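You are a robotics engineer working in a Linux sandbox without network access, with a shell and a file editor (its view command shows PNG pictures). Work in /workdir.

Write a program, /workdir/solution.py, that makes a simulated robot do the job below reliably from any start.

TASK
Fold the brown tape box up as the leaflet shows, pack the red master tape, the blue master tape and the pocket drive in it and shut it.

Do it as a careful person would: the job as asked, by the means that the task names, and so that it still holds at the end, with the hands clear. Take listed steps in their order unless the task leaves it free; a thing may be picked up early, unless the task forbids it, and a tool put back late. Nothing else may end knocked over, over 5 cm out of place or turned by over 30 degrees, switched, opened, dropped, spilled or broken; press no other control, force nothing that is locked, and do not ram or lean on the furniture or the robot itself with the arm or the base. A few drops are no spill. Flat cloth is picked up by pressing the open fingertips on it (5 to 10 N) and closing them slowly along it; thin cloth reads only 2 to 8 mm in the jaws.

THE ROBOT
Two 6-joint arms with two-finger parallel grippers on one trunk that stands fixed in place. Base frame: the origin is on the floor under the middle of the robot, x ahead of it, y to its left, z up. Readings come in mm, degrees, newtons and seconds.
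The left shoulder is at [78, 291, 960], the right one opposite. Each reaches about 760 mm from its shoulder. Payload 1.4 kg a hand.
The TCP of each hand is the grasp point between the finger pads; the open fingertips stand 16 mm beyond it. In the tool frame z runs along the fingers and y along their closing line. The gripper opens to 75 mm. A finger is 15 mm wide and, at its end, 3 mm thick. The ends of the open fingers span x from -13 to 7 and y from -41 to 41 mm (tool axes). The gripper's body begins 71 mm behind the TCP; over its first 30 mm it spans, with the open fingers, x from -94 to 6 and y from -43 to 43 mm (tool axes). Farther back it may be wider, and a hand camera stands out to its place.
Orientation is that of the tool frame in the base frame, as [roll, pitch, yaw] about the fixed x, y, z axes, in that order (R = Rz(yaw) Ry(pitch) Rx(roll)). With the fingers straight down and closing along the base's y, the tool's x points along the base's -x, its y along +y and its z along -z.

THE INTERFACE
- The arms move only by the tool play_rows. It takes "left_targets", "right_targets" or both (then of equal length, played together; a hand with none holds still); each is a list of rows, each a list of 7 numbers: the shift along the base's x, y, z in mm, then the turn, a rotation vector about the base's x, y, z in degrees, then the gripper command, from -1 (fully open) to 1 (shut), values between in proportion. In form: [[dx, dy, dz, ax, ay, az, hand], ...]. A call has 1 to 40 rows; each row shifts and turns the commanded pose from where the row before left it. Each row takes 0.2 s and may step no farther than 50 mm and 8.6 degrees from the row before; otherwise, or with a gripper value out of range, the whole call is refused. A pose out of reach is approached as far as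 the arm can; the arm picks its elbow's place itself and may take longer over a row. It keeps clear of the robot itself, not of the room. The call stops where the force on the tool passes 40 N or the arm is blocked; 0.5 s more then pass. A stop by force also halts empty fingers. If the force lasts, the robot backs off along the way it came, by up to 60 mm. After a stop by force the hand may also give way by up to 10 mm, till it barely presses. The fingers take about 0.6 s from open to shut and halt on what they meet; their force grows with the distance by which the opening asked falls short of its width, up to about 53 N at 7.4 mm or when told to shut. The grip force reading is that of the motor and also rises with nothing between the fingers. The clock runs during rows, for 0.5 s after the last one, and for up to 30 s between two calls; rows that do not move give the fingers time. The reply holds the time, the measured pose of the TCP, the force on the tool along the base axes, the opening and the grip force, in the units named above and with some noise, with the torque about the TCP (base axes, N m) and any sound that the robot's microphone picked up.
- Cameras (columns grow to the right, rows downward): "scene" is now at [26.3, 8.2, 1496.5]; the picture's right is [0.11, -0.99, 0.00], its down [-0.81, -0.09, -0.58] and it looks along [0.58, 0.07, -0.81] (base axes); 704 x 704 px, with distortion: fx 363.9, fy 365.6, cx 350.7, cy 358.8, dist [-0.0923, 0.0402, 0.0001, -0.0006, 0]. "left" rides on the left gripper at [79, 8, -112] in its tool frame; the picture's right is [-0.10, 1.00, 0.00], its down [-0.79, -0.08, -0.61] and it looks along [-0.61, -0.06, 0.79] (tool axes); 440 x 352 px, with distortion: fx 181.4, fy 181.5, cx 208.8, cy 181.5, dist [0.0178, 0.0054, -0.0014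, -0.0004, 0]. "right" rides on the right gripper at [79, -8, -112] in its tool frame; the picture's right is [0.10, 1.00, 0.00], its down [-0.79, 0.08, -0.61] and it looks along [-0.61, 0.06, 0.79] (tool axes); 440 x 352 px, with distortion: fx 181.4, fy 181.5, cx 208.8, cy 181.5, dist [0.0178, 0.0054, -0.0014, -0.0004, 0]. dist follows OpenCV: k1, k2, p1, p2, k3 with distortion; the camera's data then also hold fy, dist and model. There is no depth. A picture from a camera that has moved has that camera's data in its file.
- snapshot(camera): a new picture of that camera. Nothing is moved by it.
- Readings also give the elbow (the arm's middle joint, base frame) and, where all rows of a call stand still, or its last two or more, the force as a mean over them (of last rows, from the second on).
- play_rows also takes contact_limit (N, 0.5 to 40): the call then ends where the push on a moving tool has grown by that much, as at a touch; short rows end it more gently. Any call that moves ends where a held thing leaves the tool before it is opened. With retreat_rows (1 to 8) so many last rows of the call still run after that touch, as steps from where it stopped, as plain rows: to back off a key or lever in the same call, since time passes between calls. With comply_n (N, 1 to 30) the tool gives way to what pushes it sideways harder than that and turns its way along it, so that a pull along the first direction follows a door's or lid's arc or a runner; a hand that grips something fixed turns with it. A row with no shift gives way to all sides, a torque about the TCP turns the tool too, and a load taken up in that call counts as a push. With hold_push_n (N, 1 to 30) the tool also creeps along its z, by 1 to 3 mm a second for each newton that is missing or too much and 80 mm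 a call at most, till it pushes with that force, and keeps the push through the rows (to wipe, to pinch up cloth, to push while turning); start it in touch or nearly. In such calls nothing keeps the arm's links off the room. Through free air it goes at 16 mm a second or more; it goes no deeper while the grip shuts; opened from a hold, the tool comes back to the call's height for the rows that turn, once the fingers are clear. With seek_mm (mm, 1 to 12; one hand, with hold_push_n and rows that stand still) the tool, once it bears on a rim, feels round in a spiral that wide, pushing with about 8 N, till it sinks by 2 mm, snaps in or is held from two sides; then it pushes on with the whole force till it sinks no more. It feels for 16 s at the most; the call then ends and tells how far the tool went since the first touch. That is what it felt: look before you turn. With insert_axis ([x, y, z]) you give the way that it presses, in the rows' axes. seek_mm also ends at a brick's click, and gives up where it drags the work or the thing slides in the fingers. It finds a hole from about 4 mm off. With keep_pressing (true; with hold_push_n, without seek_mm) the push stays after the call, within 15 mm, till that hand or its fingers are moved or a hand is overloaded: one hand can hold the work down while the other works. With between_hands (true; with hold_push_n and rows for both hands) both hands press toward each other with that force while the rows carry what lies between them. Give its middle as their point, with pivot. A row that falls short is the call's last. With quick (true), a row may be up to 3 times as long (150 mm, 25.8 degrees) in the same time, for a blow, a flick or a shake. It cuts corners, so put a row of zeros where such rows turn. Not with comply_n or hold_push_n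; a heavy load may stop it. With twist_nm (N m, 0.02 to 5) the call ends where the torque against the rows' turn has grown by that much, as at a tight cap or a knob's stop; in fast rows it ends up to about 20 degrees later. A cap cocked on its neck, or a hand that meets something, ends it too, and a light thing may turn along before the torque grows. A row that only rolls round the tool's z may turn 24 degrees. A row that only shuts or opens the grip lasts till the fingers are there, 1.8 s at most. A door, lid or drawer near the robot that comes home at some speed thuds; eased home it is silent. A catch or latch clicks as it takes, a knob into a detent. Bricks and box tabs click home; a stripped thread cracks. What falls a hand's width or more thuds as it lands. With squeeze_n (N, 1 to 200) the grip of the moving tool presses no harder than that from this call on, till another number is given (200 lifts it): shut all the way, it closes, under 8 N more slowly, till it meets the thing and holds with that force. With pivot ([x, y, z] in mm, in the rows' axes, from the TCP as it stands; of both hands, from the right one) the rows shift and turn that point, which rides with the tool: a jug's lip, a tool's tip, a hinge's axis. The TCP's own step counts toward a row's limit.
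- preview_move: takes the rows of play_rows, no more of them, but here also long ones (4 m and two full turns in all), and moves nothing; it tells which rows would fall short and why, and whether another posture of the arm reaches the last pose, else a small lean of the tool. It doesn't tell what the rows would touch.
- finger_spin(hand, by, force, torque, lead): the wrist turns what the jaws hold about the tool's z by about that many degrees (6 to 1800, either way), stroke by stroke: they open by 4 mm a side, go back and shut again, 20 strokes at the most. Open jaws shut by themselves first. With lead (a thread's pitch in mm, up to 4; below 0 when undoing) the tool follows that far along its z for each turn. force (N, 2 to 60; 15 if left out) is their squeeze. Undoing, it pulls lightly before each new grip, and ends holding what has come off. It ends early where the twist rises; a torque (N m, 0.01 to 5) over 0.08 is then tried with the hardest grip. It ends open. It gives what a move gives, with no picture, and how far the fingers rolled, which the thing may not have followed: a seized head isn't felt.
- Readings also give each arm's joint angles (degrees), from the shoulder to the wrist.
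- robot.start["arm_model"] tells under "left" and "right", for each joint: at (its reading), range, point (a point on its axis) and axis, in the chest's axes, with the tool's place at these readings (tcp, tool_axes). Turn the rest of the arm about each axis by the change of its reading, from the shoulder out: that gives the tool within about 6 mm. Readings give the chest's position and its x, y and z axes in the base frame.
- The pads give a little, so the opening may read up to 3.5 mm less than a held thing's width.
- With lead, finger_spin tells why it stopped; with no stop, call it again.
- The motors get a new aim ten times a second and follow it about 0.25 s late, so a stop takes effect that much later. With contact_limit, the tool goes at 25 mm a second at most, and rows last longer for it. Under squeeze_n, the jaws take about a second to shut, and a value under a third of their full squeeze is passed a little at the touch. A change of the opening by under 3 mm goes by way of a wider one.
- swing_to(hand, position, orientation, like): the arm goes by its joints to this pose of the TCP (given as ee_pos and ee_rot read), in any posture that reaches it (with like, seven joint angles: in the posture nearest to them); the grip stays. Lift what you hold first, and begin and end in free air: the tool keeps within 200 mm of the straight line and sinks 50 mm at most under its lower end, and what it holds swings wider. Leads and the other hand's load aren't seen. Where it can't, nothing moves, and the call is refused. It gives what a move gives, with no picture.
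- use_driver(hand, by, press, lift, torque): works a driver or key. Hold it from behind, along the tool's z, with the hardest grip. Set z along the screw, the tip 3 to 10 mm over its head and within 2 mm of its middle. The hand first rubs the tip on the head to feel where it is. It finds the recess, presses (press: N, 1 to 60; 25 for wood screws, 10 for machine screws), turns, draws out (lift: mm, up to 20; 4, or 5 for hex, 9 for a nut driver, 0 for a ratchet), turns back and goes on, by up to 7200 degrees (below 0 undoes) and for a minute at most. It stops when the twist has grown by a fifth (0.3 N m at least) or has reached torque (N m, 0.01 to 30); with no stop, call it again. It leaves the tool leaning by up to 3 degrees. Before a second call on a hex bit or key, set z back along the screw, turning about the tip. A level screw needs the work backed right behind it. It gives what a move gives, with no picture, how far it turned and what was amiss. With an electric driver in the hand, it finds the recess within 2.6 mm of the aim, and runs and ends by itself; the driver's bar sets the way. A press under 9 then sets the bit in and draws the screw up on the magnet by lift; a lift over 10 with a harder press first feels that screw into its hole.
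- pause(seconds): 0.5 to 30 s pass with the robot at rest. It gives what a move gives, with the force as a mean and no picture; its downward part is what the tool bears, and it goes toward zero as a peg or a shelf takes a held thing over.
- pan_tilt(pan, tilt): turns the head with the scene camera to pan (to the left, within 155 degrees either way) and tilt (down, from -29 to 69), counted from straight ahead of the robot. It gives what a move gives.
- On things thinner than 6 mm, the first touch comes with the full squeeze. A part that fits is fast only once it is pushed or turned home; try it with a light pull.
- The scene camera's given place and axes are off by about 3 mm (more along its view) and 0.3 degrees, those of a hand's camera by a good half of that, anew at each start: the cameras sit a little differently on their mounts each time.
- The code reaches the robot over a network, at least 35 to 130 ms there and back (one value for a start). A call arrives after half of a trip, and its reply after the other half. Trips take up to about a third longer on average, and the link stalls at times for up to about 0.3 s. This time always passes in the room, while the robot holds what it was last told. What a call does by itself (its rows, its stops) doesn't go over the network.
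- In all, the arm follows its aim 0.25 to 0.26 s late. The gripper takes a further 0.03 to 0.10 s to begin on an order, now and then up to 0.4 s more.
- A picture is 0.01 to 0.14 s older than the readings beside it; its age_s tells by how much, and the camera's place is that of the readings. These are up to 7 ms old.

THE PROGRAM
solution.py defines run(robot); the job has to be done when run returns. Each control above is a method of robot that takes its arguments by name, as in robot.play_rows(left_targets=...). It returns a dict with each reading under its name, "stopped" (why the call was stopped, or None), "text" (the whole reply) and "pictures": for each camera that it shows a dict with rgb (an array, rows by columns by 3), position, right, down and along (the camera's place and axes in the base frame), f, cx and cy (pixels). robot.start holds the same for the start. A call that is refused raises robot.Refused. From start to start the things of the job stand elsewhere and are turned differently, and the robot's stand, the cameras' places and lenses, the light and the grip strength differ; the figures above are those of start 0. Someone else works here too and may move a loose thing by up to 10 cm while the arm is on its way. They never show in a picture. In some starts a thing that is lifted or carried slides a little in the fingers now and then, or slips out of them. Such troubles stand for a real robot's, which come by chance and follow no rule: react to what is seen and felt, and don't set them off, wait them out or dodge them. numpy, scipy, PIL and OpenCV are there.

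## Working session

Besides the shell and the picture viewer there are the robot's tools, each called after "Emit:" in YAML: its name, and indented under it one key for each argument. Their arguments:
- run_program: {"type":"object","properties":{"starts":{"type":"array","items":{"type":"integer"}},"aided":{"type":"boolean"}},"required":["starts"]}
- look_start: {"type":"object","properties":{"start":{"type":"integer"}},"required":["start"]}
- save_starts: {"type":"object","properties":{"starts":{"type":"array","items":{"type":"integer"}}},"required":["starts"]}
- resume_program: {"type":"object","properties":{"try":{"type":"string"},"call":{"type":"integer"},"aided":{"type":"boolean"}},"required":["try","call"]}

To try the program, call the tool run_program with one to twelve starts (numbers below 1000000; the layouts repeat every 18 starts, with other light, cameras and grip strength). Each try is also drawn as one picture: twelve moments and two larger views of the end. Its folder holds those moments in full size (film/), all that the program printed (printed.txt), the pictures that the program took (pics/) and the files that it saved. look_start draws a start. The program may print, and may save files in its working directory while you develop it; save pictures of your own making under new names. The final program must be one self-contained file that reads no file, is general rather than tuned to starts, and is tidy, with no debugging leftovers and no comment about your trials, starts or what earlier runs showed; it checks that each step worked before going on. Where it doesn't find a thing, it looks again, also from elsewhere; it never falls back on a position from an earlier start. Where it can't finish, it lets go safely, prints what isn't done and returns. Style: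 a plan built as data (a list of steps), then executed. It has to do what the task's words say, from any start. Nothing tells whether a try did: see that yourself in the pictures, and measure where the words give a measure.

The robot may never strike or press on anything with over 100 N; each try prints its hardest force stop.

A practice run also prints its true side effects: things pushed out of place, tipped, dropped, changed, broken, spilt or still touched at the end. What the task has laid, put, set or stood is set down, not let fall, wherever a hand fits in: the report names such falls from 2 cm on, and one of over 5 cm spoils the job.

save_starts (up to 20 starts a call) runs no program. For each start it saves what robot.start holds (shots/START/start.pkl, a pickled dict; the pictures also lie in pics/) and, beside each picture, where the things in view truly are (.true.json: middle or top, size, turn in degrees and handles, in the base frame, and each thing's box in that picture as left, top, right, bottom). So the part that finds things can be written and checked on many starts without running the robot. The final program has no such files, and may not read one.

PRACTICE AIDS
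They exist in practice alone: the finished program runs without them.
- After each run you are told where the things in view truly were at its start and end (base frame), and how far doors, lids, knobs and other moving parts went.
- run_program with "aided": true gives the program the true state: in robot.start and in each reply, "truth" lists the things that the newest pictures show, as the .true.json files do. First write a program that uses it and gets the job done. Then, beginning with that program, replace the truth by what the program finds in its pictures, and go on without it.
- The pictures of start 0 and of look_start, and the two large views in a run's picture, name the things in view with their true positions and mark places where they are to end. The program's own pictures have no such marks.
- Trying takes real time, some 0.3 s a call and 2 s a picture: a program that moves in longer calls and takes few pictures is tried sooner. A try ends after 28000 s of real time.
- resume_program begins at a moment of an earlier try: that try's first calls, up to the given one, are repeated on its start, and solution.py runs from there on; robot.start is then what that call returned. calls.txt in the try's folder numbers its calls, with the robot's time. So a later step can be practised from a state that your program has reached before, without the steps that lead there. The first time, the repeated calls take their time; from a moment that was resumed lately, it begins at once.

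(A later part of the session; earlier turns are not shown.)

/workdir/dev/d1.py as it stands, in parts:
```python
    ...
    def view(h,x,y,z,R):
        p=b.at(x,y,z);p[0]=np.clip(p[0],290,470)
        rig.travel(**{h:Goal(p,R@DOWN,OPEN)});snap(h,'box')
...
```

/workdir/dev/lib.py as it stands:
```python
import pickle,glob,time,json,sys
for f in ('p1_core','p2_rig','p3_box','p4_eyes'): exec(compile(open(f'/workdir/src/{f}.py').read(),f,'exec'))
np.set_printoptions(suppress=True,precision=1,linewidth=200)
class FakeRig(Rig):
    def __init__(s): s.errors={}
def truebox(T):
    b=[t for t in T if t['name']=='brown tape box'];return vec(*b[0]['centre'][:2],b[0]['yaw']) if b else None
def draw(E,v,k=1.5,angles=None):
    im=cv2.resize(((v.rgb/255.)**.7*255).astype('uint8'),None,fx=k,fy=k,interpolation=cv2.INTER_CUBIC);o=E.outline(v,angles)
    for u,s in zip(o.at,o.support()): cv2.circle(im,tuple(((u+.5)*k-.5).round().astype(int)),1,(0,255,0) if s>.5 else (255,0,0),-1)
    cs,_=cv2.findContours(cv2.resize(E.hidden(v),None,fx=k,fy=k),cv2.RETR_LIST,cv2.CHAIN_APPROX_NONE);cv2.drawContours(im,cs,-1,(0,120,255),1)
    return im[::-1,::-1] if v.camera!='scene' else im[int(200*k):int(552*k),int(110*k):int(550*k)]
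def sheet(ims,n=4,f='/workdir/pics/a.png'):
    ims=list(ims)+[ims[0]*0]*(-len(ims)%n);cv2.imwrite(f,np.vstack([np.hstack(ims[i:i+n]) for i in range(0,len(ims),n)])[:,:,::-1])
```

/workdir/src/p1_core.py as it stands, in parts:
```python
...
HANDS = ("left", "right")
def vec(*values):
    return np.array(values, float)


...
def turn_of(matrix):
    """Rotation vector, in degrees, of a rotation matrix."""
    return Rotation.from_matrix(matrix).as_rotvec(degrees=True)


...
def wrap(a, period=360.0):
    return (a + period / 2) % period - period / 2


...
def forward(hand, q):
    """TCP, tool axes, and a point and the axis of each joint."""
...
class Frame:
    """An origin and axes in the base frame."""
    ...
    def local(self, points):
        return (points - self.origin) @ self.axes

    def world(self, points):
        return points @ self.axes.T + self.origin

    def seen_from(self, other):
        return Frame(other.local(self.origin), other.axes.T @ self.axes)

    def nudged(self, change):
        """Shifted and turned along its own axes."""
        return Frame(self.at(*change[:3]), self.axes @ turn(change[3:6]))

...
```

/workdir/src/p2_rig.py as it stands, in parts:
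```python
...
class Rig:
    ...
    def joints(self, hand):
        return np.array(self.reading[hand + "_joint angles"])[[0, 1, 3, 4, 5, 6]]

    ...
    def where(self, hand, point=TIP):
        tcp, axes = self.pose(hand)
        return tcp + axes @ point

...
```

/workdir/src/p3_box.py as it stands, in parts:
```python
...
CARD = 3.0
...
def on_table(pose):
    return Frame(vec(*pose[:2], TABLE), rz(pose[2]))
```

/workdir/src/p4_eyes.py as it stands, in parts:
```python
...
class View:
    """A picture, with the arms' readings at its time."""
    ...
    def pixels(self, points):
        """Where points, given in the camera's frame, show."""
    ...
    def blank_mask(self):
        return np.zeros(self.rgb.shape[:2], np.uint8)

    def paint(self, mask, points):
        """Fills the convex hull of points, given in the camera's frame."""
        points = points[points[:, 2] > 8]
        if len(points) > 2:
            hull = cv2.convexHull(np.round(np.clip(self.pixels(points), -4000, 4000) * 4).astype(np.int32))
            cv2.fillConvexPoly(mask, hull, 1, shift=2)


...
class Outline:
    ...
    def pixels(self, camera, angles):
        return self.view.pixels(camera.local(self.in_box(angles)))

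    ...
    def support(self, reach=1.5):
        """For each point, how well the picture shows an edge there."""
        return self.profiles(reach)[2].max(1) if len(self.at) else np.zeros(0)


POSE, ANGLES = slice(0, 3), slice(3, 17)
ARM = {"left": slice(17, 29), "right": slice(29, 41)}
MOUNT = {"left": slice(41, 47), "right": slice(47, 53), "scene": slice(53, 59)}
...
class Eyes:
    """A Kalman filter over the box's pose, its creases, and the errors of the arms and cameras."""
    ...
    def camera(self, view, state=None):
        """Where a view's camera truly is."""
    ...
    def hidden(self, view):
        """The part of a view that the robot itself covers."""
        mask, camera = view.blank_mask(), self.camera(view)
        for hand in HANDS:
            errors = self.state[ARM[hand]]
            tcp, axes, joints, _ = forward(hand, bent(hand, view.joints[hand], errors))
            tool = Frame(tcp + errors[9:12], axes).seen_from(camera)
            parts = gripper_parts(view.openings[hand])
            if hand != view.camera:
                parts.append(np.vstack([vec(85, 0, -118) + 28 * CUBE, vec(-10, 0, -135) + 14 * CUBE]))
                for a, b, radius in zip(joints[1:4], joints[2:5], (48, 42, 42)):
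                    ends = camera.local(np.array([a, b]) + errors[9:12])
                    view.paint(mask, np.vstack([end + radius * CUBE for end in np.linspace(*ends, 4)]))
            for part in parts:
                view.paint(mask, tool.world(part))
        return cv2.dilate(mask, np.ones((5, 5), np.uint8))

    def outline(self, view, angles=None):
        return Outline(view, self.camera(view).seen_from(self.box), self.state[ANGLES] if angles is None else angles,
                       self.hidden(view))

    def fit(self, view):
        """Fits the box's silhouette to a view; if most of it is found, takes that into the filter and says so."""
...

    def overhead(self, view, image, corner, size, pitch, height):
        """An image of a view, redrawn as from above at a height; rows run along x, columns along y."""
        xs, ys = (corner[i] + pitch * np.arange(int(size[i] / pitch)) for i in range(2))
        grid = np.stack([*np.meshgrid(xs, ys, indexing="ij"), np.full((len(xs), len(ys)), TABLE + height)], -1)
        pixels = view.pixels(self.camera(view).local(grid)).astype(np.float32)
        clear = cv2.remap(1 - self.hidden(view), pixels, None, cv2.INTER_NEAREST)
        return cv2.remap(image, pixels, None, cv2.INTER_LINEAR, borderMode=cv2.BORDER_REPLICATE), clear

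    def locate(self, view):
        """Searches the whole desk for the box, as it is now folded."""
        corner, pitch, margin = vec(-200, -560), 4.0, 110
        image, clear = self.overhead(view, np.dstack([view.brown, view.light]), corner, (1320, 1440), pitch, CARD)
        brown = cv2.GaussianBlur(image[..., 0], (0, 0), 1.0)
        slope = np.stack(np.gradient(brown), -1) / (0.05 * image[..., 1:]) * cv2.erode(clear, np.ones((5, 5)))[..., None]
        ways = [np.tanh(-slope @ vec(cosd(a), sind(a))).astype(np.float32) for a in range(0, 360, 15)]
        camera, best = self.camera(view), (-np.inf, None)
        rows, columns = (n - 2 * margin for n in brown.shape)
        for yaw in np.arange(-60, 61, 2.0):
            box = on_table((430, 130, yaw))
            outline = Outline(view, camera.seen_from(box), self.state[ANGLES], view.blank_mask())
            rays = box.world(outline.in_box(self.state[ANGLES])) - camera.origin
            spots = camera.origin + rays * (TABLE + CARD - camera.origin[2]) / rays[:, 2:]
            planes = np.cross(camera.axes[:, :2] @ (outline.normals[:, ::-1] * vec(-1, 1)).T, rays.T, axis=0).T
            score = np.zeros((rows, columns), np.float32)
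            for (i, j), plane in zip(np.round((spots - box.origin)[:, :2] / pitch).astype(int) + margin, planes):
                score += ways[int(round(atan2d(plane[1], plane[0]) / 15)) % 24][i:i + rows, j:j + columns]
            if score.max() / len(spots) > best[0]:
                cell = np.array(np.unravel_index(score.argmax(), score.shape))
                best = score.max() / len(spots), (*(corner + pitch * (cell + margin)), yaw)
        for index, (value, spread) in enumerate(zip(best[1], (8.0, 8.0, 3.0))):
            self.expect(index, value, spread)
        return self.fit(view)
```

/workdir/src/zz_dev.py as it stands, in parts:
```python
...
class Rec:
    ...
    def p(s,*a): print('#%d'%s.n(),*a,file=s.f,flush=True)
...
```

View /workdir/pics/a.png

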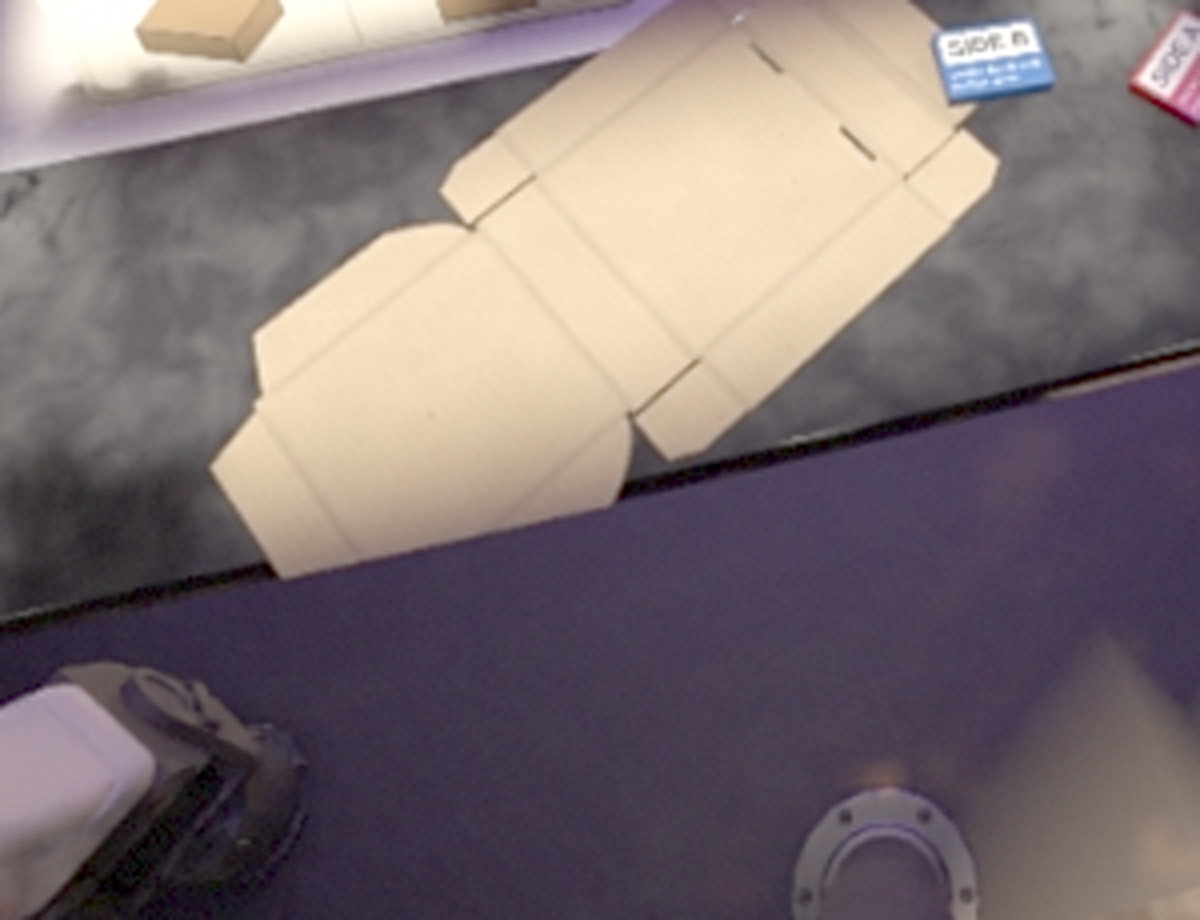

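```bash
cd /workdir && python3 - <<'E'
s=open('src/p4_eyes.py').read()
s=s.replace('''        mask, camera = view.blank_mask(), self.camera(view)
''','''        mask, camera = view.blank_mask(), self.camera(view)
        if view.camera == "scene":
            view.paint(mask, camera.local(np.array([(x, y, 960) for x in (-40, 152) for y in np.linspace(-450, 450, 7)])))
''')
open('src/p4_eyes.py','w').write(s)
E
cat > /tmp/t3.py <<'E'
exec(open('/workdir/dev/lib.py').read())
import sys
OUT=[];ims=[]
for s in [0,2,5,8,9,13,15,17]:
    D=pickle.load(open(f'/workdir/runs/040_start{s}/data.pkl','rb'))
    for k,d in enumerate(D):
        if k==0: continue
        best=None
        for rep in range(4):
            rig=FakeRig();E=Eyes(rig);E.random=np.random.default_rng(rep);rig.reading=d['reading'];v=View(d['cam'],d['pic'],rig);E.state[POSE]=truebox(D[0]['truth']);h=d['cam']
            E.covariance[MOUNT[h],MOUNT[h]]=np.diag(vec(5,5,5,1.5,1.5,1.5)**2)*(rep%2+.1)
            E.share=0
            ok=E.fit(v)
            if ok: ok=E.fit(v)
            if ok and (best is None or E.share>best[0]+.01): best=(E.share,E)
        if best:
            E=best[1];E.rig.reading=d['reading'];o=E.outline(v);cam=E.camera(v);sup=o.support()
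            # information of the camera nudge
            c0=cam.seen_from(E.box);J=np.stack([((o.pixels(c0.nudged(.05*e),E.state[ANGLES])-o.at)*o.normals).sum(1)/.05 for e in np.eye(6)],1)
            I=J.T@(J*(sup**2*o.weights)[:,None])*.6;C=np.linalg.inv(I+np.eye(6)*1e-4)
            OUT.append(dict(s=s,k=k,h=h,q=v.joints[h],cam=(cam.origin,cam.axes),given=(v.given.origin,v.given.axes),I=I,share=best[0]))
            e=cam.seen_from(v.given)
            if s in(8,15): print(s,k,h,'%.2f'%best[0],v.joints[h],cam.origin-v.given.origin,turn_of(cam.axes@v.given.axes.T),np.sqrt(np.diag(C)))
            if s in(8,15) and k in(5,6,7,9): ims.append(draw(E,v,1))
pickle.dump(OUT,open('/tmp/free.pkl','wb'));sheet(ims)
E
time python3 /tmp/t3.py
```

```text
8 1 left 0.95 [ -9.9   4.4 109.7  65.9  89.7  -9.8] [ 1.4  0.6 -0.4] [ 0.9  0.7 -1.4] [1.3 1.5 0.6 0.3 0.1 0.1]
8 2 left 0.73 [  9.3  18.7 106.3  54.6  89.7 -80.8] [ 6.  -4.2  1.8] [ 1.4  0.4 -1.2] [3.4 3.6 1.2 0.5 0.5 0.4]
8 3 left 0.85 [-36.   12.9 114.3  52.7  89.8  24. ] [-1.  -1.5 -0.6] [-0.2  1.3 -1.5] [2.1 2.2 0.6 0.4 0.4 0.1]
8 4 left 0.99 [ -0.1  -3.6 136.9  22.   89.8 -30. ] [2.5 0.3 0.6] [ 1.6  0.5 -0.7] [4.9 4.  1.6 0.6 0.7 0.2]
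8 5 right 0.98 [50.  59.7 26.3 80.2 87.3 39.4] [  3.5 -11.4  -8.7] [-5.5  3.8 -0.4] [1.2 5.3 0.9 0.9 0.2 0.2]
8 6 right 0.99 [41.6 47.3 73.6 38.2 68.1 46.1] [ 7.6 -7.9  3.5] [-3.1  3.  -0.1] [1.5 2.7 0.6 0.5 0.3 0.2]
8 7 right 0.98 [ 55.6  67.8  24.8  75.9  90.4 -25.3] [  6.5 -14.9   3.1] [-3.8  2.3 -0.4] [1.6 1.4 0.5 0.3 0.3 0.2]
8 8 right 0.99 [ 53.8  21.7 110.2  47.6  90.1 -49.9] [14.  -3.1 12.5] [-1.8  0.8 -0.4] [3.6 4.8 2.8 0.8 0.6 0.3]
8 9 right 0.99 [41.5 54.  56.3 69.5 90.3  1.7] [ 6.9 -6.3  8.7] [-2.6  2.6 -0.3] [1.3 1.2 0.9 0.2 0.2 0.1]
8 10 right 0.91 [ 32.6  70.5  27.7  73.9  90.8 -65.8] [  2.6 -11.1  -1.7] [-1.8  3.9  0. ] [7.6 7.5 7.2 1.4 1.4 0.5]
15 1 left 0.81 [ 9.5 45.7 51.1 83.  89.8  9.4] [1.  3.4 1.3] [ 0.2  1.4 -0.4] [1.5 2.6 0.9 0.5 0.2 0.1]
15 2 left 0.66 [ 20.8  40.1  74.2  65.7  89.8 -69.5] [0.9 2.6 0.6] [ 0.7  1.4 -0.2] [4.3 2.1 1.2 0.4 0.7 0.4]
15 3 left 0.85 [-7.  28.3 93.2 58.5 90.1 53.3] [1.2 0.8 2.1] [-0.6  2.  -0.7] [1.3 2.4 0.5 0.4 0.3 0.2]
15 4 left 0.77 [ 16.9  23.1 105.2  27.6  97.4 -14.4] [-0.5  4.5 -1. ] [ 0.5  1.7 -0.4] [1.8 2.1 0.8 0.4 0.3 0.2]
15 5 right 0.80 [33.6 60.2 24.7 82.2 89.9 34.9] [ -3.8  -0.9 -10.3] [-3.6  3.9 -1.7] [2.8 1.9 2.  0.4 0.4 0.2]
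15 6 right 0.85 [25.8 55.1 56.9 53.1 63.4 29.1] [-1.1  5.3  2.2] [-2.   2.  -1.5] [1.1 1.  1.  0.2 0.2 0.1]
15 7 right 0.65 [ 41.3  68.   25.3  77.9  90.2 -39.7] [-3.4 -5.4 -1.1] [-2.   1.6 -1.9] [4.9 2.8 3.5 0.6 1.1 0.9]
15 9 right 0.75 [ 20.4  71.5  25.9  53.2  90.1 -44.2] [-8.2 -2.9 -4.6] [-0.8  2.4 -1.9] [3.1 2.2 4.2 0.4 0.5 0.4]
15 10 right 0.76 [17.  45.2 71.8 62.8 90.2 25.9] [-16.7 -13.5  -2.3] [ 1.9 -1.7 -0.8] [13.7 16.7 19.7  3.1  2.6  0.8]
real	0m35.256s
user	1m9.589s
sys	0m0.160s
```

View /workdir/pics/a.png

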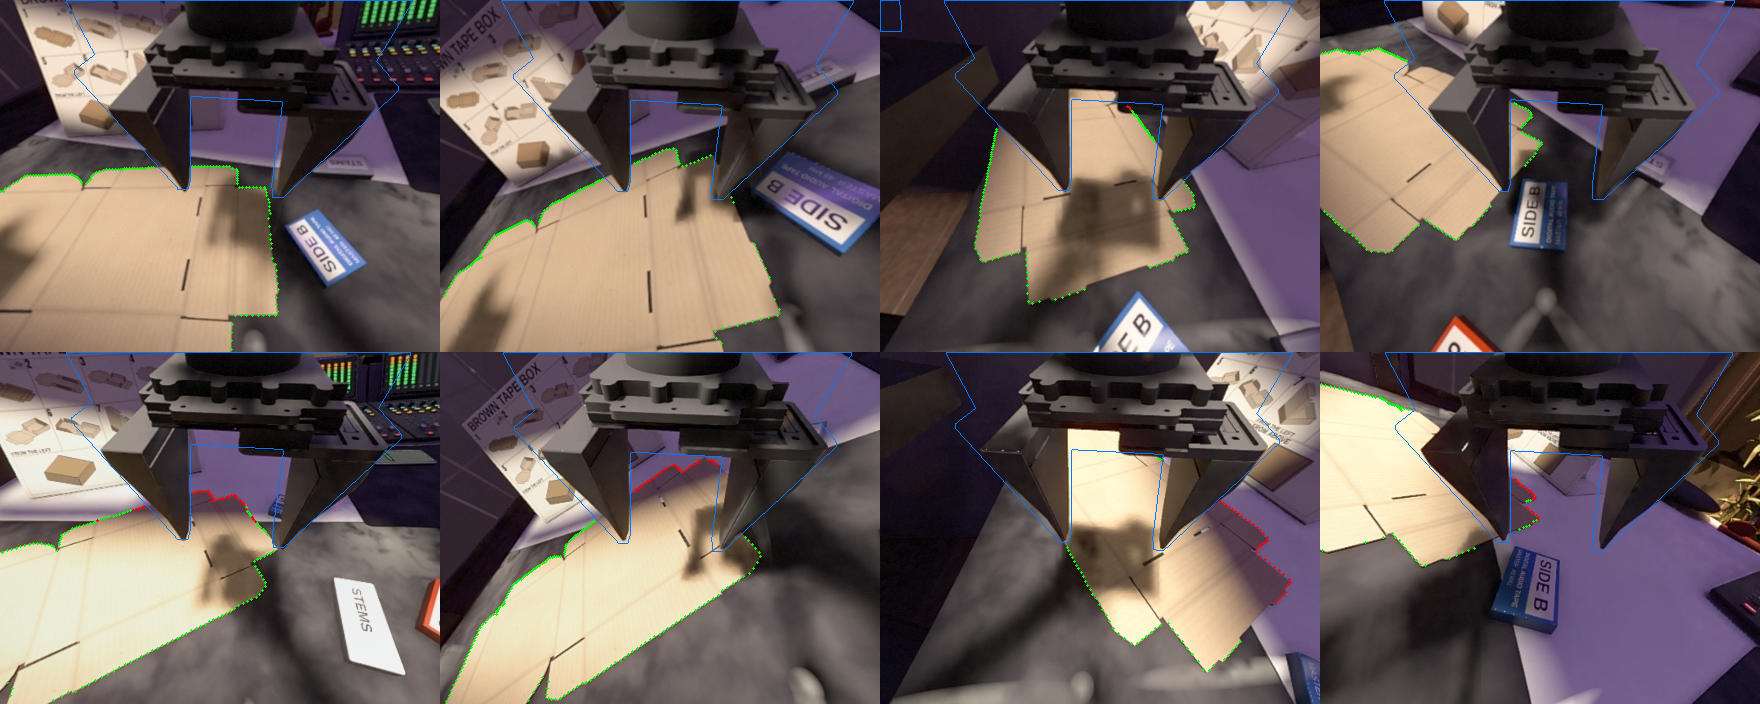

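```bash
cd /workdir && cat > /tmp/t4.py <<'E'
exec(open('/workdir/dev/lib.py').read())
from scipy.optimize import least_squares
O=pickle.load(open('/tmp/free.pkl','rb'))
def torques(h,q):
    tcp,R,at,axes=forward(h,q)
    cs=np.array([(at[1]+at[2])/2,(at[2]+at[3])/2,at[4],tcp+R@vec(-40,0,-100)]);W=9.81e-3*vec(1.2,.9,.7,.9)
    first=[0,0,1,2,3,3]
    return np.array([sum(np.cross(cs[k]-at[j],-Z*W[k])@axes[j] for k in range(first[j],4)) for j in range(6)])
def model(o,p,use):
    h,q=o['h'],o['q'];t=torques(h,q)
    dq=p[:6]+np.r_[0,p[6:9],p[18:20]]*t+np.r_[0,0,0,p[20:23]]*np.tanh(t/.05)+p[23:29]*np.radians(q-vec(0,40,80,60,90,0))
    tcp,R,_,_=forward(h,q+dq);true=Frame(tcp+p[9:12],R);read=Frame(*forward(h,q)[:2]);m=Frame(*o['given']).seen_from(read)
    return Frame(true.at(*m.origin),true.axes@m.axes).nudged(p[12:18])
base=np.r_[1,1,1.2,2.5,2,2,.08,.15,.4,14,10,8,1.3,1.3,1.8,.17,.17,.17,np.full(11,1e-3)];mean=np.zeros(29);mean[6:9]=.03,.25,.5
def var(**k):
    s=base.copy()
    for n,v in k.items(): s[{'shift':slice(9,12),'mrot':slice(15,18),'mpos':slice(12,15),'c56':slice(18,20),'play':slice(20,23),'gain':slice(23,29),'j':slice(0,3)}[n]]=v
    return s
for name,sp in (('base',base),('noshift',var(shift=1.5)),('noshift mrot',var(shift=1.5,mrot=2)),('noshift mrot mpos',var(shift=1.5,mrot=2,mpos=5)),('mrot',var(mrot=2)),('c56',var(c56=2)),('play',var(play=.5)),('gain',var(gain=1.5)),('noshift gain',var(gain=1.5,shift=1.5))):
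    tot=0;n=0;P=[];tips=[]
    for s in sorted({o['s'] for o in O}):
        for h in HANDS:
            L=[o for o in O if o['s']==s and o['h']==h and o['q'][2]>27.5 and np.sqrt(np.linalg.inv(o['I']+1e-4*np.eye(6))[2,2])<3]
            Ws=[np.linalg.cholesky(np.linalg.inv(np.linalg.inv(o['I']+1e-4*np.eye(6))+np.diag(vec(.4,.4,.4,.1,.1,.1)**2))).T for o in L]
            def res(x):
                r=[x]
                for o,W in zip(L,Ws):
                    e=model(o,mean+x*sp,0).seen_from(Frame(*o['cam']));r.append(W@np.r_[e.origin,turn_of(e.axes)])
                return np.concatenate(r)
            f=least_squares(res,np.zeros(29));tot+=2*f.cost+np.linalg.slogdet(f.jac.T@f.jac)[1];n+=6*len(L);P.append(mean+f.x*sp)
            for o in L:
                c=Frame(*o['cam']);tip=Frame(*o['given']).local(Frame(*forward(h,o['q'])[:2]).at(0,0,16));tips.append(model(o,P[-1],0).at(*tip)-c.at(*tip))
    print(name,'%.0f of %d'%(tot,n),'tip rms',np.std(tips,0));print('   mean',np.mean(P,0).round(2).tolist());print('   sd  ',np.std(P,0).round(2).tolist())
E
time python3 /tmp/t4.py
```

```text
base 1076 of 306 tip rms [1.  0.9 1.6]
   mean [-0.34, -0.51, -0.52, -0.36, -0.01, -0.73, 0.06, 0.2, 0.28, 0.09, -0.14, 2.86, 0.3, -0.24, -0.08, 0.06, -0.03, -0.03, -0.0, 0.0, -0.0, -0.0, 0.0, -0.0, 0.0, -0.0, 0.0, 0.0, -0.0]
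   sd   [0.46, 0.25, 0.77, 2.42, 1.1, 1.61, 0.06, 0.03, 0.25, 7.97, 3.55, 5.08, 0.7, 0.84, 1.5, 0.07, 0.07, 0.05, 0.0, 0.0, 0.0, 0.0, 0.0, 0.0, 0.0, 0.0, 0.0, 0.0, 0.0]
noshift 1170 of 306 tip rms [1.  1.  1.6]
   mean [-0.18, -0.67, -0.69, 0.01, -0.02, -0.58, 0.06, 0.18, 0.27, 0.3, -0.28, 0.4, 0.46, -0.24, -0.35, 0.05, -0.01, -0.03, -0.0, 0.0, -0.0, -0.0, 0.0, -0.0, 0.0, -0.0, 0.0, 0.0, -0.0]
   sd   [0.52, 0.93, 1.3, 2.29, 1.12, 1.57, 0.06, 0.05, 0.32, 2.89, 1.37, 0.68, 0.74, 1.5, 1.82, 0.13, 0.08, 0.05, 0.0, 0.0, 0.0, 0.0, 0.0, 0.0, 0.0, 0.0, 0.0, 0.0, 0.0]
noshift mrot 1250 of 306 tip rms [1.1 1.1 1.8]
   mean [-0.27, -0.65, -0.54, -0.18, -0.27, -0.35, 0.05, 0.18, 0.25, 0.25, -0.2, 0.36, 0.2, -0.22, -0.23, 0.17, -0.0, -0.59, -0.0, 0.0, -0.0, -0.0, 0.0, -0.0, 0.0, -0.0, 0.0, 0.0, -0.0]
   sd   [0.54, 0.87, 1.2, 2.19, 1.04, 1.37, 0.05, 0.05, 0.29, 2.74, 1.28, 0.65, 0.25, 1.35, 1.47, 0.39, 0.5, 0.65, 0.0, 0.0, 0.0, 0.0, 0.0, 0.0, 0.0, 0.0, 0.0, 0.0, 0.0]
noshift mrot mpos 1252 of 306 tip rms [1.  0.9 1.6]
   mean [-0.26, -0.58, -0.54, -0.19, -0.21, -0.31, 0.04, 0.18, 0.24, 0.32, -0.26, 0.34, 1.06, -0.32, -0.54, 0.13, -0.1, -0.35, -0.0, 0.0, -0.0, -0.0, 0.0, -0.0, 0.0, -0.0, 0.0, 0.0, -0.0]
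   sd   [0.56, 0.95, 1.18, 2.16, 0.98, 0.98, 0.05, 0.05, 0.27, 2.56, 1.23, 0.49, 1.14, 2.92, 3.53, 0.28, 0.47, 0.69, 0.0, 0.0, 0.0, 0.0, 0.0, 0.0, 0.0, 0.0, 0.0, 0.0, 0.0]
mrot 1161 of 306 tip rms [1.2 1.  1.8]
   mean [-0.48, -0.5, -0.37, -0.47, -0.21, -0.48, 0.04, 0.21, 0.27, -0.18, 0.21, 2.78, 0.17, -0.1, 0.08, 0.13, 0.01, -0.55, -0.0, 0.0, -0.0, -0.0, 0.0, -0.0, 0.0, -0.0, 0.0, 0.0, -0.0]
   sd   [0.53, 0.22, 0.65, 2.28, 1.02, 1.45, 0.05, 0.03, 0.22, 8.08, 3.9, 3.88, 0.31, 0.68, 1.39, 0.19, 0.52, 0.83, 0.0, 0.0, 0.0, 0.0, 0.0, 0.0, 0.0, 0.0, 0.0, 0.0, 0.0]
c56 1072 of 306 tip rms [1.  0.9 1.5]
   mean [-0.29, -0.46, -0.55, -0.36, 0.01, -0.69, 0.05, 0.2, 0.27, -0.03, -0.12, 2.75, 0.29, -0.16, -0.2, 0.05, -0.02, -0.03, -0.27, 0.14, -0.0, -0.0, 0.0, -0.0, 0.0, -0.0, 0.0, -0.0, -0.0]
   sd   [0.5, 0.19, 0.79, 2.42, 1.12, 1.55, 0.06, 0.03, 0.22, 8.08, 3.57, 5.46, 0.69, 0.65, 1.43, 0.07, 0.07, 0.04, 0.97, 0.28, 0.0, 0.0, 0.0, 0.0, 0.0, 0.0, 0.0, 0.0, 0.0]
play 1091 of 306 tip rms [1.  1.  1.6]
   mean [-0.25, -0.4, -0.54, -0.43, 0.01, -0.64, 0.05, 0.21, 0.43, -0.04, 0.52, 2.85, 0.36, -0.05, -0.25, 0.03, -0.02, -0.03, -0.0, 0.0, -0.12, -0.09, 0.1, -0.0, 0.0, -0.0, 0.0, -0.0, -0.0]
   sd   [0.52, 0.22, 0.78, 2.47, 1.1, 1.53, 0.06, 0.03, 0.13, 8.08, 3.48, 5.21, 0.68, 0.66, 1.47, 0.07, 0.06, 0.04, 0.0, 0.0, 0.12, 0.19, 0.23, 0.0, 0.0, 0.0, 0.0, 0.0, 0.0]
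gain 1130 of 306 tip rms [1.  0.8 1.2]
   mean [-0.15, -0.37, -0.15, -0.65, -0.03, -0.69, 0.01, 0.23, 0.38, 0.84, -0.83, 2.36, 0.17, 0.09, -0.04, 0.02, -0.01, -0.01, -0.0, 0.0, -0.0, -0.0, 0.0, -0.3, 0.09, -0.4, 0.04, -0.19, -0.11]
   sd   [0.52, 0.17, 0.26, 1.82, 1.11, 1.53, 0.02, 0.03, 0.16, 7.87, 3.27, 2.66, 0.58, 0.49, 0.99, 0.07, 0.06, 0.03, 0.0, 0.0, 0.0, 0.0, 0.0, 0.45, 0.89, 0.57, 0.49, 0.55, 0.21]
noshift gain 1159 of 306 tip rms [1.1 0.9 1.2]
   mean [0.09, -0.42, -0.41, -0.29, -0.03, -0.54, 0.01, 0.21, 0.33, 0.36, -0.32, 0.28, 0.28, 0.17, -0.13, 0.03, 0.01, -0.01, -0.0, -0.0, -0.0, -0.0, -0.0, -0.5, 0.19, -0.27, -0.03, -0.07, -0.08]
   sd   [0.6, 0.67, 1.06, 2.09, 1.14, 1.44, 0.04, 0.06, 0.22, 1.66, 1.13, 0.38, 0.68, 0.71, 1.14, 0.11, 0.06, 0.04, 0.0, 0.0, 0.0, 0.0, 0.0, 0.96, 1.11, 0.53, 0.6, 0.56, 0.3]
real	0m39.129s
user	0m39.239s
sys	0m0.056s
```

```bash
cd /workdir && ls shots | tr '\n' ' '; ls shots/0 shots/0/pics; cat >> dev/lib.py <<'E'
def shot(s):
    st=pickle.load(open(f'/workdir/shots/{s}/start.pkl','rb'));T=json.load(open(glob.glob(f'/workdir/shots/{s}/**/*scene*.true.json',recursive=True)[0]))
    rig=FakeRig();E=Eyes(rig);rig.reading=st
    return E,View('scene',st['pictures']['scene'],rig),T
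E
python3 - <<'E'
exec(open('/workdir/dev/lib.py').read())
E,v,T=shot(0);print(type(T),[t for t in (T if isinstance(T,list) else T.get('things',T)) if 'box' not in t['name']])
E
```

```text
0 1 10 11 12 13 14 15 16 17 2 3 4 5 6 7 8 9 shots/0:
pics
start.pkl

shots/0/pics:
000_left.json
000_left.png
000_left.true.json
000_right.json
000_right.png
000_right.true.json
000_scene.json
000_scene.png
000_scene.true.json
<class 'dict'> [{'name': 'master tape', 'centre': [380.0, -229.0, 758.0], 'size': [80.0, 58.0, 16.0], 'yaw': -100.0, 'tilt': 0, 'foot_top_z': [750.0, 766.0], 'box': [455, 419, 495, 455]}, {'name': 'master tape', 'centre': [735.0, -81.0, 758.0], 'size': [80.0, 58.0, 16.0], 'yaw': -60.0, 'tilt': 0, 'foot_top_z': [750.0, 766.0], 'box': [394, 299, 430, 325]}, {'name': 'pocket drive', 'centre': [519.0, -97.0, 758.0], 'size': [96.0, 50.0, 16.0], 'yaw': 22.0, 'tilt': 0, 'foot_top_z': [750.0, 766.0], 'box': [400, 359, 434, 398]}]
```

```bash
cd /workdir && sed -i "s/return E,View('scene',st\['pictures'\]\['scene'\],rig),T/return E,View('scene',st['pictures']['scene'],rig),T['things']/" dev/lib.py && python3 - <<'E'
exec(open('/workdir/dev/lib.py').read())
ims=[]
for s in range(18):
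    E,v,T=shot(s)
    its=[t for t in T if 'box' not in t['name'] and 'leaf' not in t['name']]
    for t in (its+[None]*3)[:3]:
        if t is None: ims.append(ims[0]*0);continue
        im,c=E.overhead(v,v.rgb,np.array(t['centre'][:2])-85,(170,170),1.0,16);im=((im/255)**.6*255).astype('uint8')[::-1,::-1].copy()
        cv2.putText(im,'%d %s'%(s,t['name'][:1]),(2,14),0,.5,(255,255,0));ims.append(im)
sheet(ims,9)
E
```

```text
(no output)
```

View /workdir/pics/a.png

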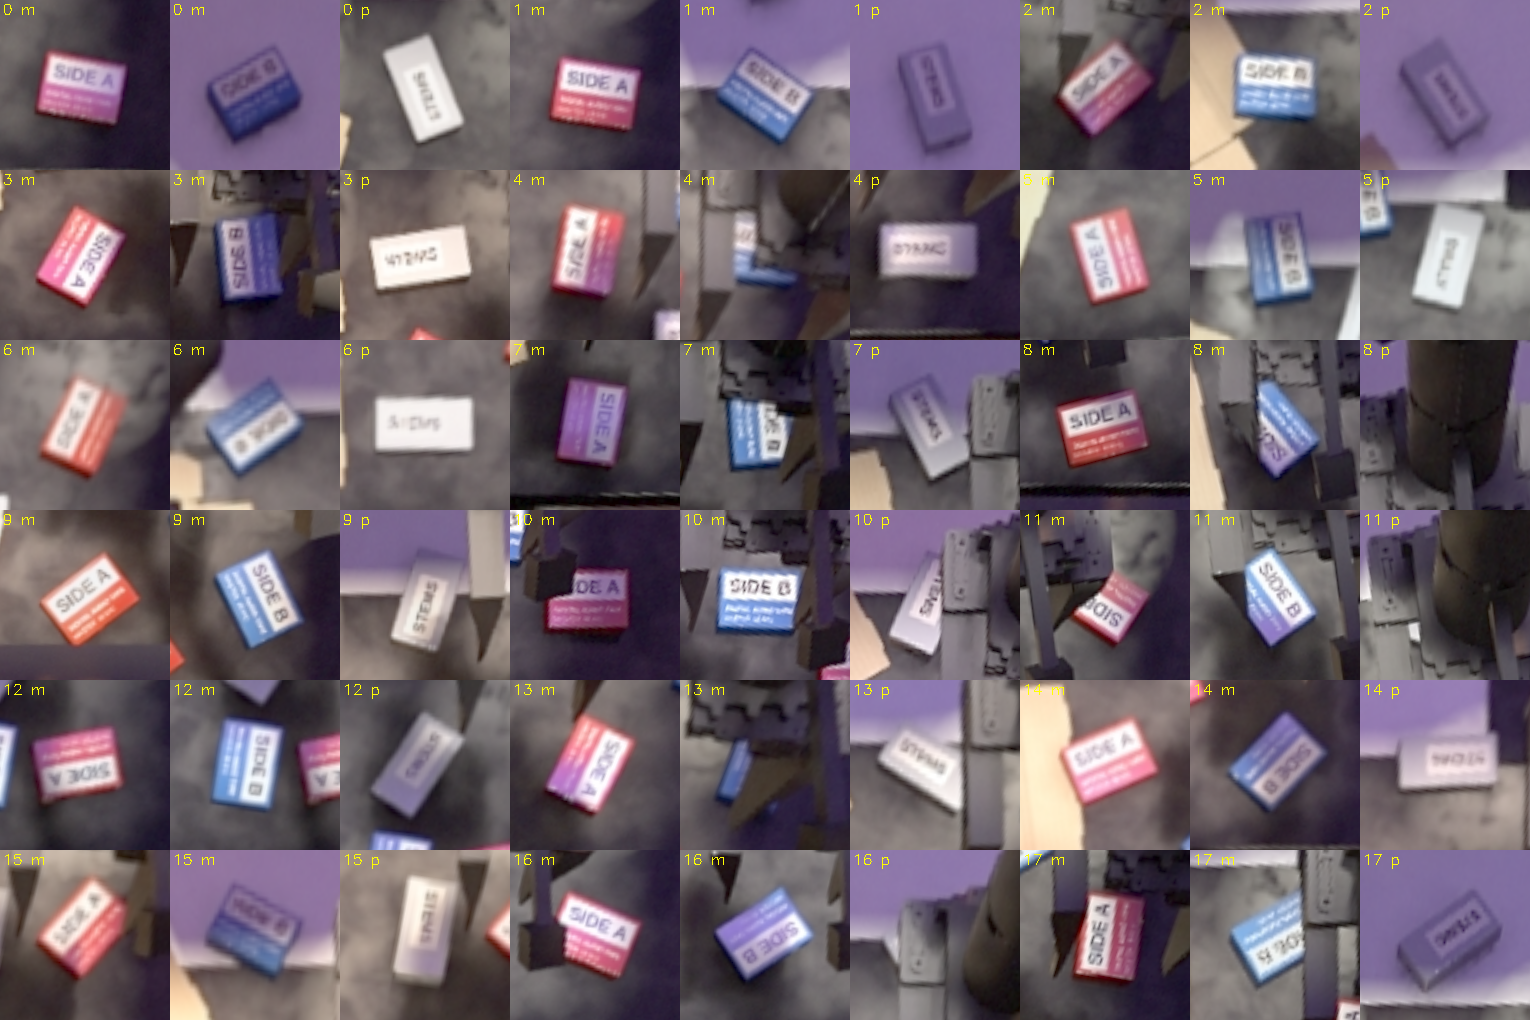

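```bash
cd /workdir && python3 - <<'E'
s=open('src/p4_eyes.py').read()
a=s.index('    def overhead(');b=s.index('    def locate(')
s=s[:a]+'''    def overhead(self, view, image, frame, count, pitch, height):
        """An image of a view, redrawn as from above at a height, count cells to each side of a frame's origin."""
        line = pitch * np.arange(-count, count + 1, dtype=np.float32)
        plane = frame.seen_from(self.camera(view))
        origin, axes = plane.at(0, 0, height).astype(np.float32), plane.axes.astype(np.float32)
        pixels = view.pixels(origin + line[:, None, None] * axes[:, 0] + line[:, None] * axes[:, 1]).astype(np.float32)
        return cv2.remap(image, pixels, None, cv2.INTER_LINEAR)

    def match(self, view, names, centre, reach, pitch, yaws):
        """For each named item, the score and the pose of its best match near a centre."""
        image = np.dstack([np.log(view.rgb + 20), 1 - self.hidden(view)]).astype(np.float32)
        cells, margin = int(reach / pitch), int(64 / pitch)
        line, best = pitch * np.arange(-cells - margin, cells + margin + 1), {name: (-np.inf, None) for name in names}
        size = lambda length: 2 * int(length / pitch / 2) + 1
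        step = max(1, int(round((2.5 if view.camera == "scene" else 1.5) / pitch)))

        def at(plane, x, y):
            i, j = (margin + int(round(d / pitch)) for d in (x, y))
            return plane[i:i + 2 * cells + 1, j:j + 2 * cells + 1]
        for yaw in yaws:
            frame = on_table((*centre, yaw))
            eye = frame.local(self.camera(view).origin)
            foot, top = (self.overhead(view, image, frame, cells + margin, pitch, height) for height in (0, THICK))
            edges = {}
            for axis in (0, 1):
                sharp = []
                for plane in (foot, top):
                    smooth = cv2.blur(plane, (size(20), 1) if axis == 0 else (1, size(20)))
                    ahead, behind = np.roll(smooth, step, axis), np.roll(smooth, -step, axis)
                    change = cv2.transform(cv2.absdiff(ahead, behind), np.array([[1, 1, 1, 0]], np.float32))
                    sharp.append(np.where(ahead[..., 3] + behind[..., 3] > 1.9, change / (change + 0.25), np.nan))
                for sign in (1, -1):
                    faces_eye = np.expand_dims(sign * (eye[axis] - line) > 0, 1 - axis)
                    edges[axis, sign] = np.where(faces_eye, *sharp)
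            edges = {key: (np.nan_to_num(edge, nan=0.3), np.nan_to_num(edge, nan=0.3)) for key, edge in edges.items()}
            patch = cv2.blur(top, (size(12), size(50)))
            label, body = at(patch, 0, 14), at(patch, 0, -14)
            lighter = (label[..., :3].sum(-1) > body[..., :3].sum(-1))[..., None]
            label, body = np.where(lighter, label, body), np.where(lighter, body, label)
            tint = body[..., 0] - body[..., 1] - label[..., 0] + label[..., 1]
            colours = {"red tape": np.minimum(tint, body[..., 0] - body[..., 1] - 0.2),
                       "blue tape": np.minimum(0.1 - tint, body[..., 2] - body[..., 0] - 0.2)}
            colours["pocket drive"] = 0.2 - np.maximum(np.maximum(*colours.values()), label[..., 0] - label[..., 2] - 0.15)
            shown = np.minimum(label[..., 3], body[..., 3])
            for name in names:
                sides = []
                for (axis, sign), (edge, _) in edges.items():
                    out, along = ITEMS[name][axis] / 2, ITEMS[name][1 - axis] / 2 - 12
                    spots = np.linspace(-along, along, 2 + 2 * axis)
                    sides.append(sum(at(edge, *(sign * out, spot)[::1 - 2 * axis]) - 0.5 * at(edge, *(sign * (out + 10), spot)[::1 - 2 * axis])
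                                     for spot in spots) / len(spots))
                score = (sum(sides) / 4 + np.minimum.reduce(sides)) / 2 + 2 * np.minimum(colours[name] - 0.15, 0) + np.minimum(shown - 0.8, 0)
                if score.max() > best[name][0]:
                    cell = np.array(np.unravel_index(score.argmax(), score.shape))
                    best[name] = float(score.max()), vec(*frame.at(*(pitch * (cell - cells)))[:2], yaw)
        return best

    def refine(self, view, name, pose, reach=12.0, swing=9.0):
        """The score and the pose of an item's best match near a pose."""
        _, pose = self.match(view, [name], pose[:2], reach, 2.0, pose[2] + np.arange(-swing, swing + 1, 3.0))[name]
        return self.match(view, [name], pose[:2], 5.0, 1.0, pose[2] + np.arange(-3, 3.1, 1.0))[name]

'''+s[b:]
s=s.replace('''        corner, pitch, margin = vec(-200, -560), 4.0, 110
        image, clear = self.overhead(view, np.dstack([view.brown, view.light]), corner, (1320, 1440), pitch, CARD)
        brown = cv2.GaussianBlur(image[..., 0], (0, 0), 1.0)
        slope = np.stack(np.gradient(brown), -1) / (0.05 * image[..., 1:]) * cv2.erode(clear, np.ones((5, 5)))[..., None]
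''','''        middle, cells, pitch, margin = vec(440, 130), 75, 4.0, 110
        image = self.overhead(view, np.dstack([view.brown, view.light, 1 - self.hidden(view)]), on_table((*middle, 0)),
                              cells + margin, pitch, CARD)
        brown, clear = cv2.GaussianBlur(image[..., 0], (0, 0), 1.0), cv2.erode(image[..., 2], np.ones((5, 5)))
        slope = np.stack(np.gradient(brown), -1) * (clear / (0.05 * image[..., 1] + 1e-3))[..., None]
''').replace("rows, columns = (n - 2 * margin for n in brown.shape)","rows = columns = 2 * cells + 1").replace("box = on_table((430, 130, yaw))","box = on_table((*middle, yaw))").replace("(*(corner + pitch * (cell + margin)), yaw)","(*(middle + pitch * (cell - cells)), yaw)")
s=s.replace('''POSE, ANGLES = slice''','''ITEMS = {"pocket drive": (96.0, 50.0), "red tape": (80.0, 58.0), "blue tape": (80.0, 58.0)}
THICK = 16.0

POSE, ANGLES = slice''')
open('src/p4_eyes.py','w').write(s)
E
cat >> dev/lib.py <<'E'
def trueitems(T):
    return [t for t in T if 'tape' in t['name'] and 'box' not in t['name'] or 'drive' in t['name']]
def itemerr(T,name,p):
    t=min([t for t in trueitems(T) if ('drive' in t['name'])==('drive' in name)] or [dict(centre=[0,0],yaw=0)],key=lambda t:np.hypot(*(p[:2]-t['centre'][:2])))
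    return np.r_[p[:2]-t['centre'][:2],wrap(p[2]-t['yaw'],180)]
E
cat > /tmp/t5.py <<'E'
exec(open('/workdir/dev/lib.py').read())
for s in [0,2,5,8,9,13,15,17]:
    D=pickle.load(open(f'/workdir/runs/040_start{s}/data.pkl','rb'));rig=FakeRig();E=Eyes(rig);d=D[0];rig.reading=d['reading'];v=View(d['cam'],d['pic'],rig);E.locate(v);t=time.time()
    b=E.match(v,list(ITEMS),vec(500,-200),380,2.5,np.arange(0,180,6.));t=time.time()-t;out=[];P={}
    for n,(sc,p) in b.items():
        s2,p2=E.refine(v,n,p);P[n]=p2;out.append('%s %.2f %.2f %s'%(n[0],sc,s2,itemerr(d['truth'],n,p2)))
    print(s,'%.1fs'%t,' | '.join(out));out=[]
    for k,d in enumerate(D[1:],1):
        rig.reading=d['reading'];v=View(d['cam'],d['pic'],rig)
        if k<8:
            if v.joints[v.camera][2]>27.5: E.fit(v)
        else:
            n=min(P,key=lambda n:np.hypot(*(P[n][:2]-rig.where('right')[:2])));sc,p=E.refine(v,n,P[n],30,15);out.append('%s %.2f %s'%(n[0],sc,itemerr(D[0]['truth'],n,p)))
    print('      hand',' | '.join(out))
E
time python3 /tmp/t5.py
```

```text
0 0.7s p 0.63 0.69 [ 0.4 -2.5 -1. ] | r 0.63 0.66 [ 0.5 -2.3  2. ] | b 0.64 0.64 [-2.3 -2.   0. ]
      hand r 0.67 [ 1.1 -4.5  0. ] | b 0.51 [-0.2  0.3 -1. ] | p 0.72 [4.7 0.3 0. ]
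2 0.7s p 0.53 0.53 [-0.6 -2.6  0. ] | r 0.67 0.69 [-0.6 -3.5 -2. ] | b 0.59 0.64 [ 3.3 -1.9 -2. ]
      hand r 0.68 [-9.8 -3.4  0. ] | b 0.70 [-1.6  0.4 -1. ] | p 0.36 [ -4.9 -42.2  11. ]
5 0.7s p 0.64 0.65 [ 4.7 -6.5  2. ] | r 0.62 0.65 [-1.5 -6.6 -1. ] | b 0.60 0.62 [-0.5 -2.5 -4. ]
      hand r 0.66 [-3.4 -4.   0. ] | b 0.66 [-6.  -7.2 -1. ] | p 0.63 [ 0.1 -8.4  1. ]
8 0.7s p 0.57 0.57 [-1.   1.2  1. ] | r 0.61 0.64 [ 2.3  0.9 -6. ] | b 0.64 0.67 [-0.9 -0.5 -3. ]
      hand r 0.65 [ -8.9 -12.2   0. ] | b 0.65 [-1.6  0.2  1. ] | p 0.49 [7.3 6.4 1. ]
9 0.7s p 0.54 0.54 [-3.9 -5.9  0. ] | r 0.38 0.38 [555.8  18.7  38. ] | b 0.61 0.66 [-3.3 -6.2  1. ]
      hand b 0.22 [18.6  3.6 16. ] | b 0.46 [-3.5  1.1 -8. ] | p 0.55 [-5.6 -1.2 -3. ]
13 0.7s p 0.48 0.50 [ 265.1 -266.5   31. ] | r 0.72 0.73 [-0.6  1.8 -1. ] | b 0.50 0.52 [-3.3  4.5 -6. ]
      hand r 0.64 [ 0.5 -3.1  0. ] | b 0.27 [  6.6  11.4 -10. ] | b -1.35 [ 46.    8.4 -24. ]
15 0.7s p 0.67 0.63 [ 9.2 -3.2  3. ] | r 0.61 0.69 [ 8.2 -3.4  0. ] | b 0.56 0.57 [ 7.3 -2.6  0. ]
      hand r 0.69 [ 1.2 -5.2  0. ] | b 0.65 [5.3 4.2 0. ] | p 0.73 [ 0.1 -2.8  0. ]
17 0.6s p 0.46 0.48 [-107.8 -176.5  -33. ] | r 0.61 0.64 [-0.5 -6.   1. ] | b 0.54 0.53 [-1.1 -3.5  0. ]
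      hand r 0.73 [-3.4 -5.6 -1. ] | b 0.35 [-6.1 12.9 12. ] | b -0.46 [48.4 -3.3 16. ]
real	0m14.498s
user	0m19.197s
sys	0m0.344s
```

```bash
cd /workdir && cat >> dev/lib.py <<'E'
def drawitem(E,v,im,n,p,k=1,col=(0,255,0)):
    c=on_table(p).world(np.array([(x*ITEMS[n][0]/2,y*ITEMS[n][1]/2,16) for x,y in((1,1),(1,-1),(-1,-1),(-1,1))]))
    cv2.polylines(im,[np.round((v.pixels(E.camera(v).local(c))+.5)*k-.5).astype(np.int32)],True,col,1)
E
cat > /tmp/t6.py <<'E'
exec(open('/workdir/dev/lib.py').read())
ims=[]
for s in [9,13,17]:
    D=pickle.load(open(f'/workdir/runs/040_start{s}/data.pkl','rb'));rig=FakeRig();E=Eyes(rig);d=D[0];rig.reading=d['reading'];v=View(d['cam'],d['pic'],rig);E.locate(v)
    b=E.match(v,list(ITEMS),vec(500,-200),380,2.5,np.arange(0,180,6.))
    im=cv2.resize(((v.rgb/255.)**.6*255).astype('uint8'),None,fx=2,fy=2,interpolation=cv2.INTER_CUBIC)
    for n,(sc,p) in b.items(): drawitem(E,v,im,n,p,2)
    for t in trueitems(d['truth']):
        print(s,t['name'],t['centre'],[(n,round(E.refine(v,n,vec(*t['centre'][:2],t['yaw']))[0],2)) for n in ITEMS])
    cs,_=cv2.findContours(cv2.resize(E.hidden(v),None,fx=2,fy=2),cv2.RETR_LIST,cv2.CHAIN_APPROX_NONE);cv2.drawContours(im,cs,-1,(0,120,255),1)
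    ims.append(im[400:1100,650:1250])
sheet(ims,3)
E
python3 /tmp/t6.py
```

```text
9 master tape [229.0, -148.0, 758.0] [('pocket drive', 0.2), ('red tape', 0.15), ('blue tape', -0.93)]
9 master tape [291.0, -273.0, 758.0] [('pocket drive', 0.37), ('red tape', 0.07), ('blue tape', 0.65)]
9 pocket drive [460.0, -122.0, 758.0] [('pocket drive', 0.54), ('red tape', -0.16), ('blue tape', -0.44)]
13 master tape [396.0, -310.0, 758.0] [('pocket drive', 0.24), ('red tape', 0.73), ('blue tape', -0.66)]
13 master tape [507.0, -436.0, 758.0] [('pocket drive', 0.39), ('red tape', 0.23), ('blue tape', 0.52)]
13 pocket drive [591.0, -269.0, 758.0] [('pocket drive', 0.43), ('red tape', -0.13), ('blue tape', -0.33)]
17 master tape [485.0, -302.0, 758.0] [('pocket drive', 0.13), ('red tape', 0.63), ('blue tape', -0.83)]
17 master tape [592.0, -222.0, 758.0] [('pocket drive', 0.28), ('red tape', -0.2), ('blue tape', 0.51)]
17 pocket drive [731.0, -131.0, 758.0] [('pocket drive', 0.46), ('red tape', 0.03), ('blue tape', 0.29)]
```

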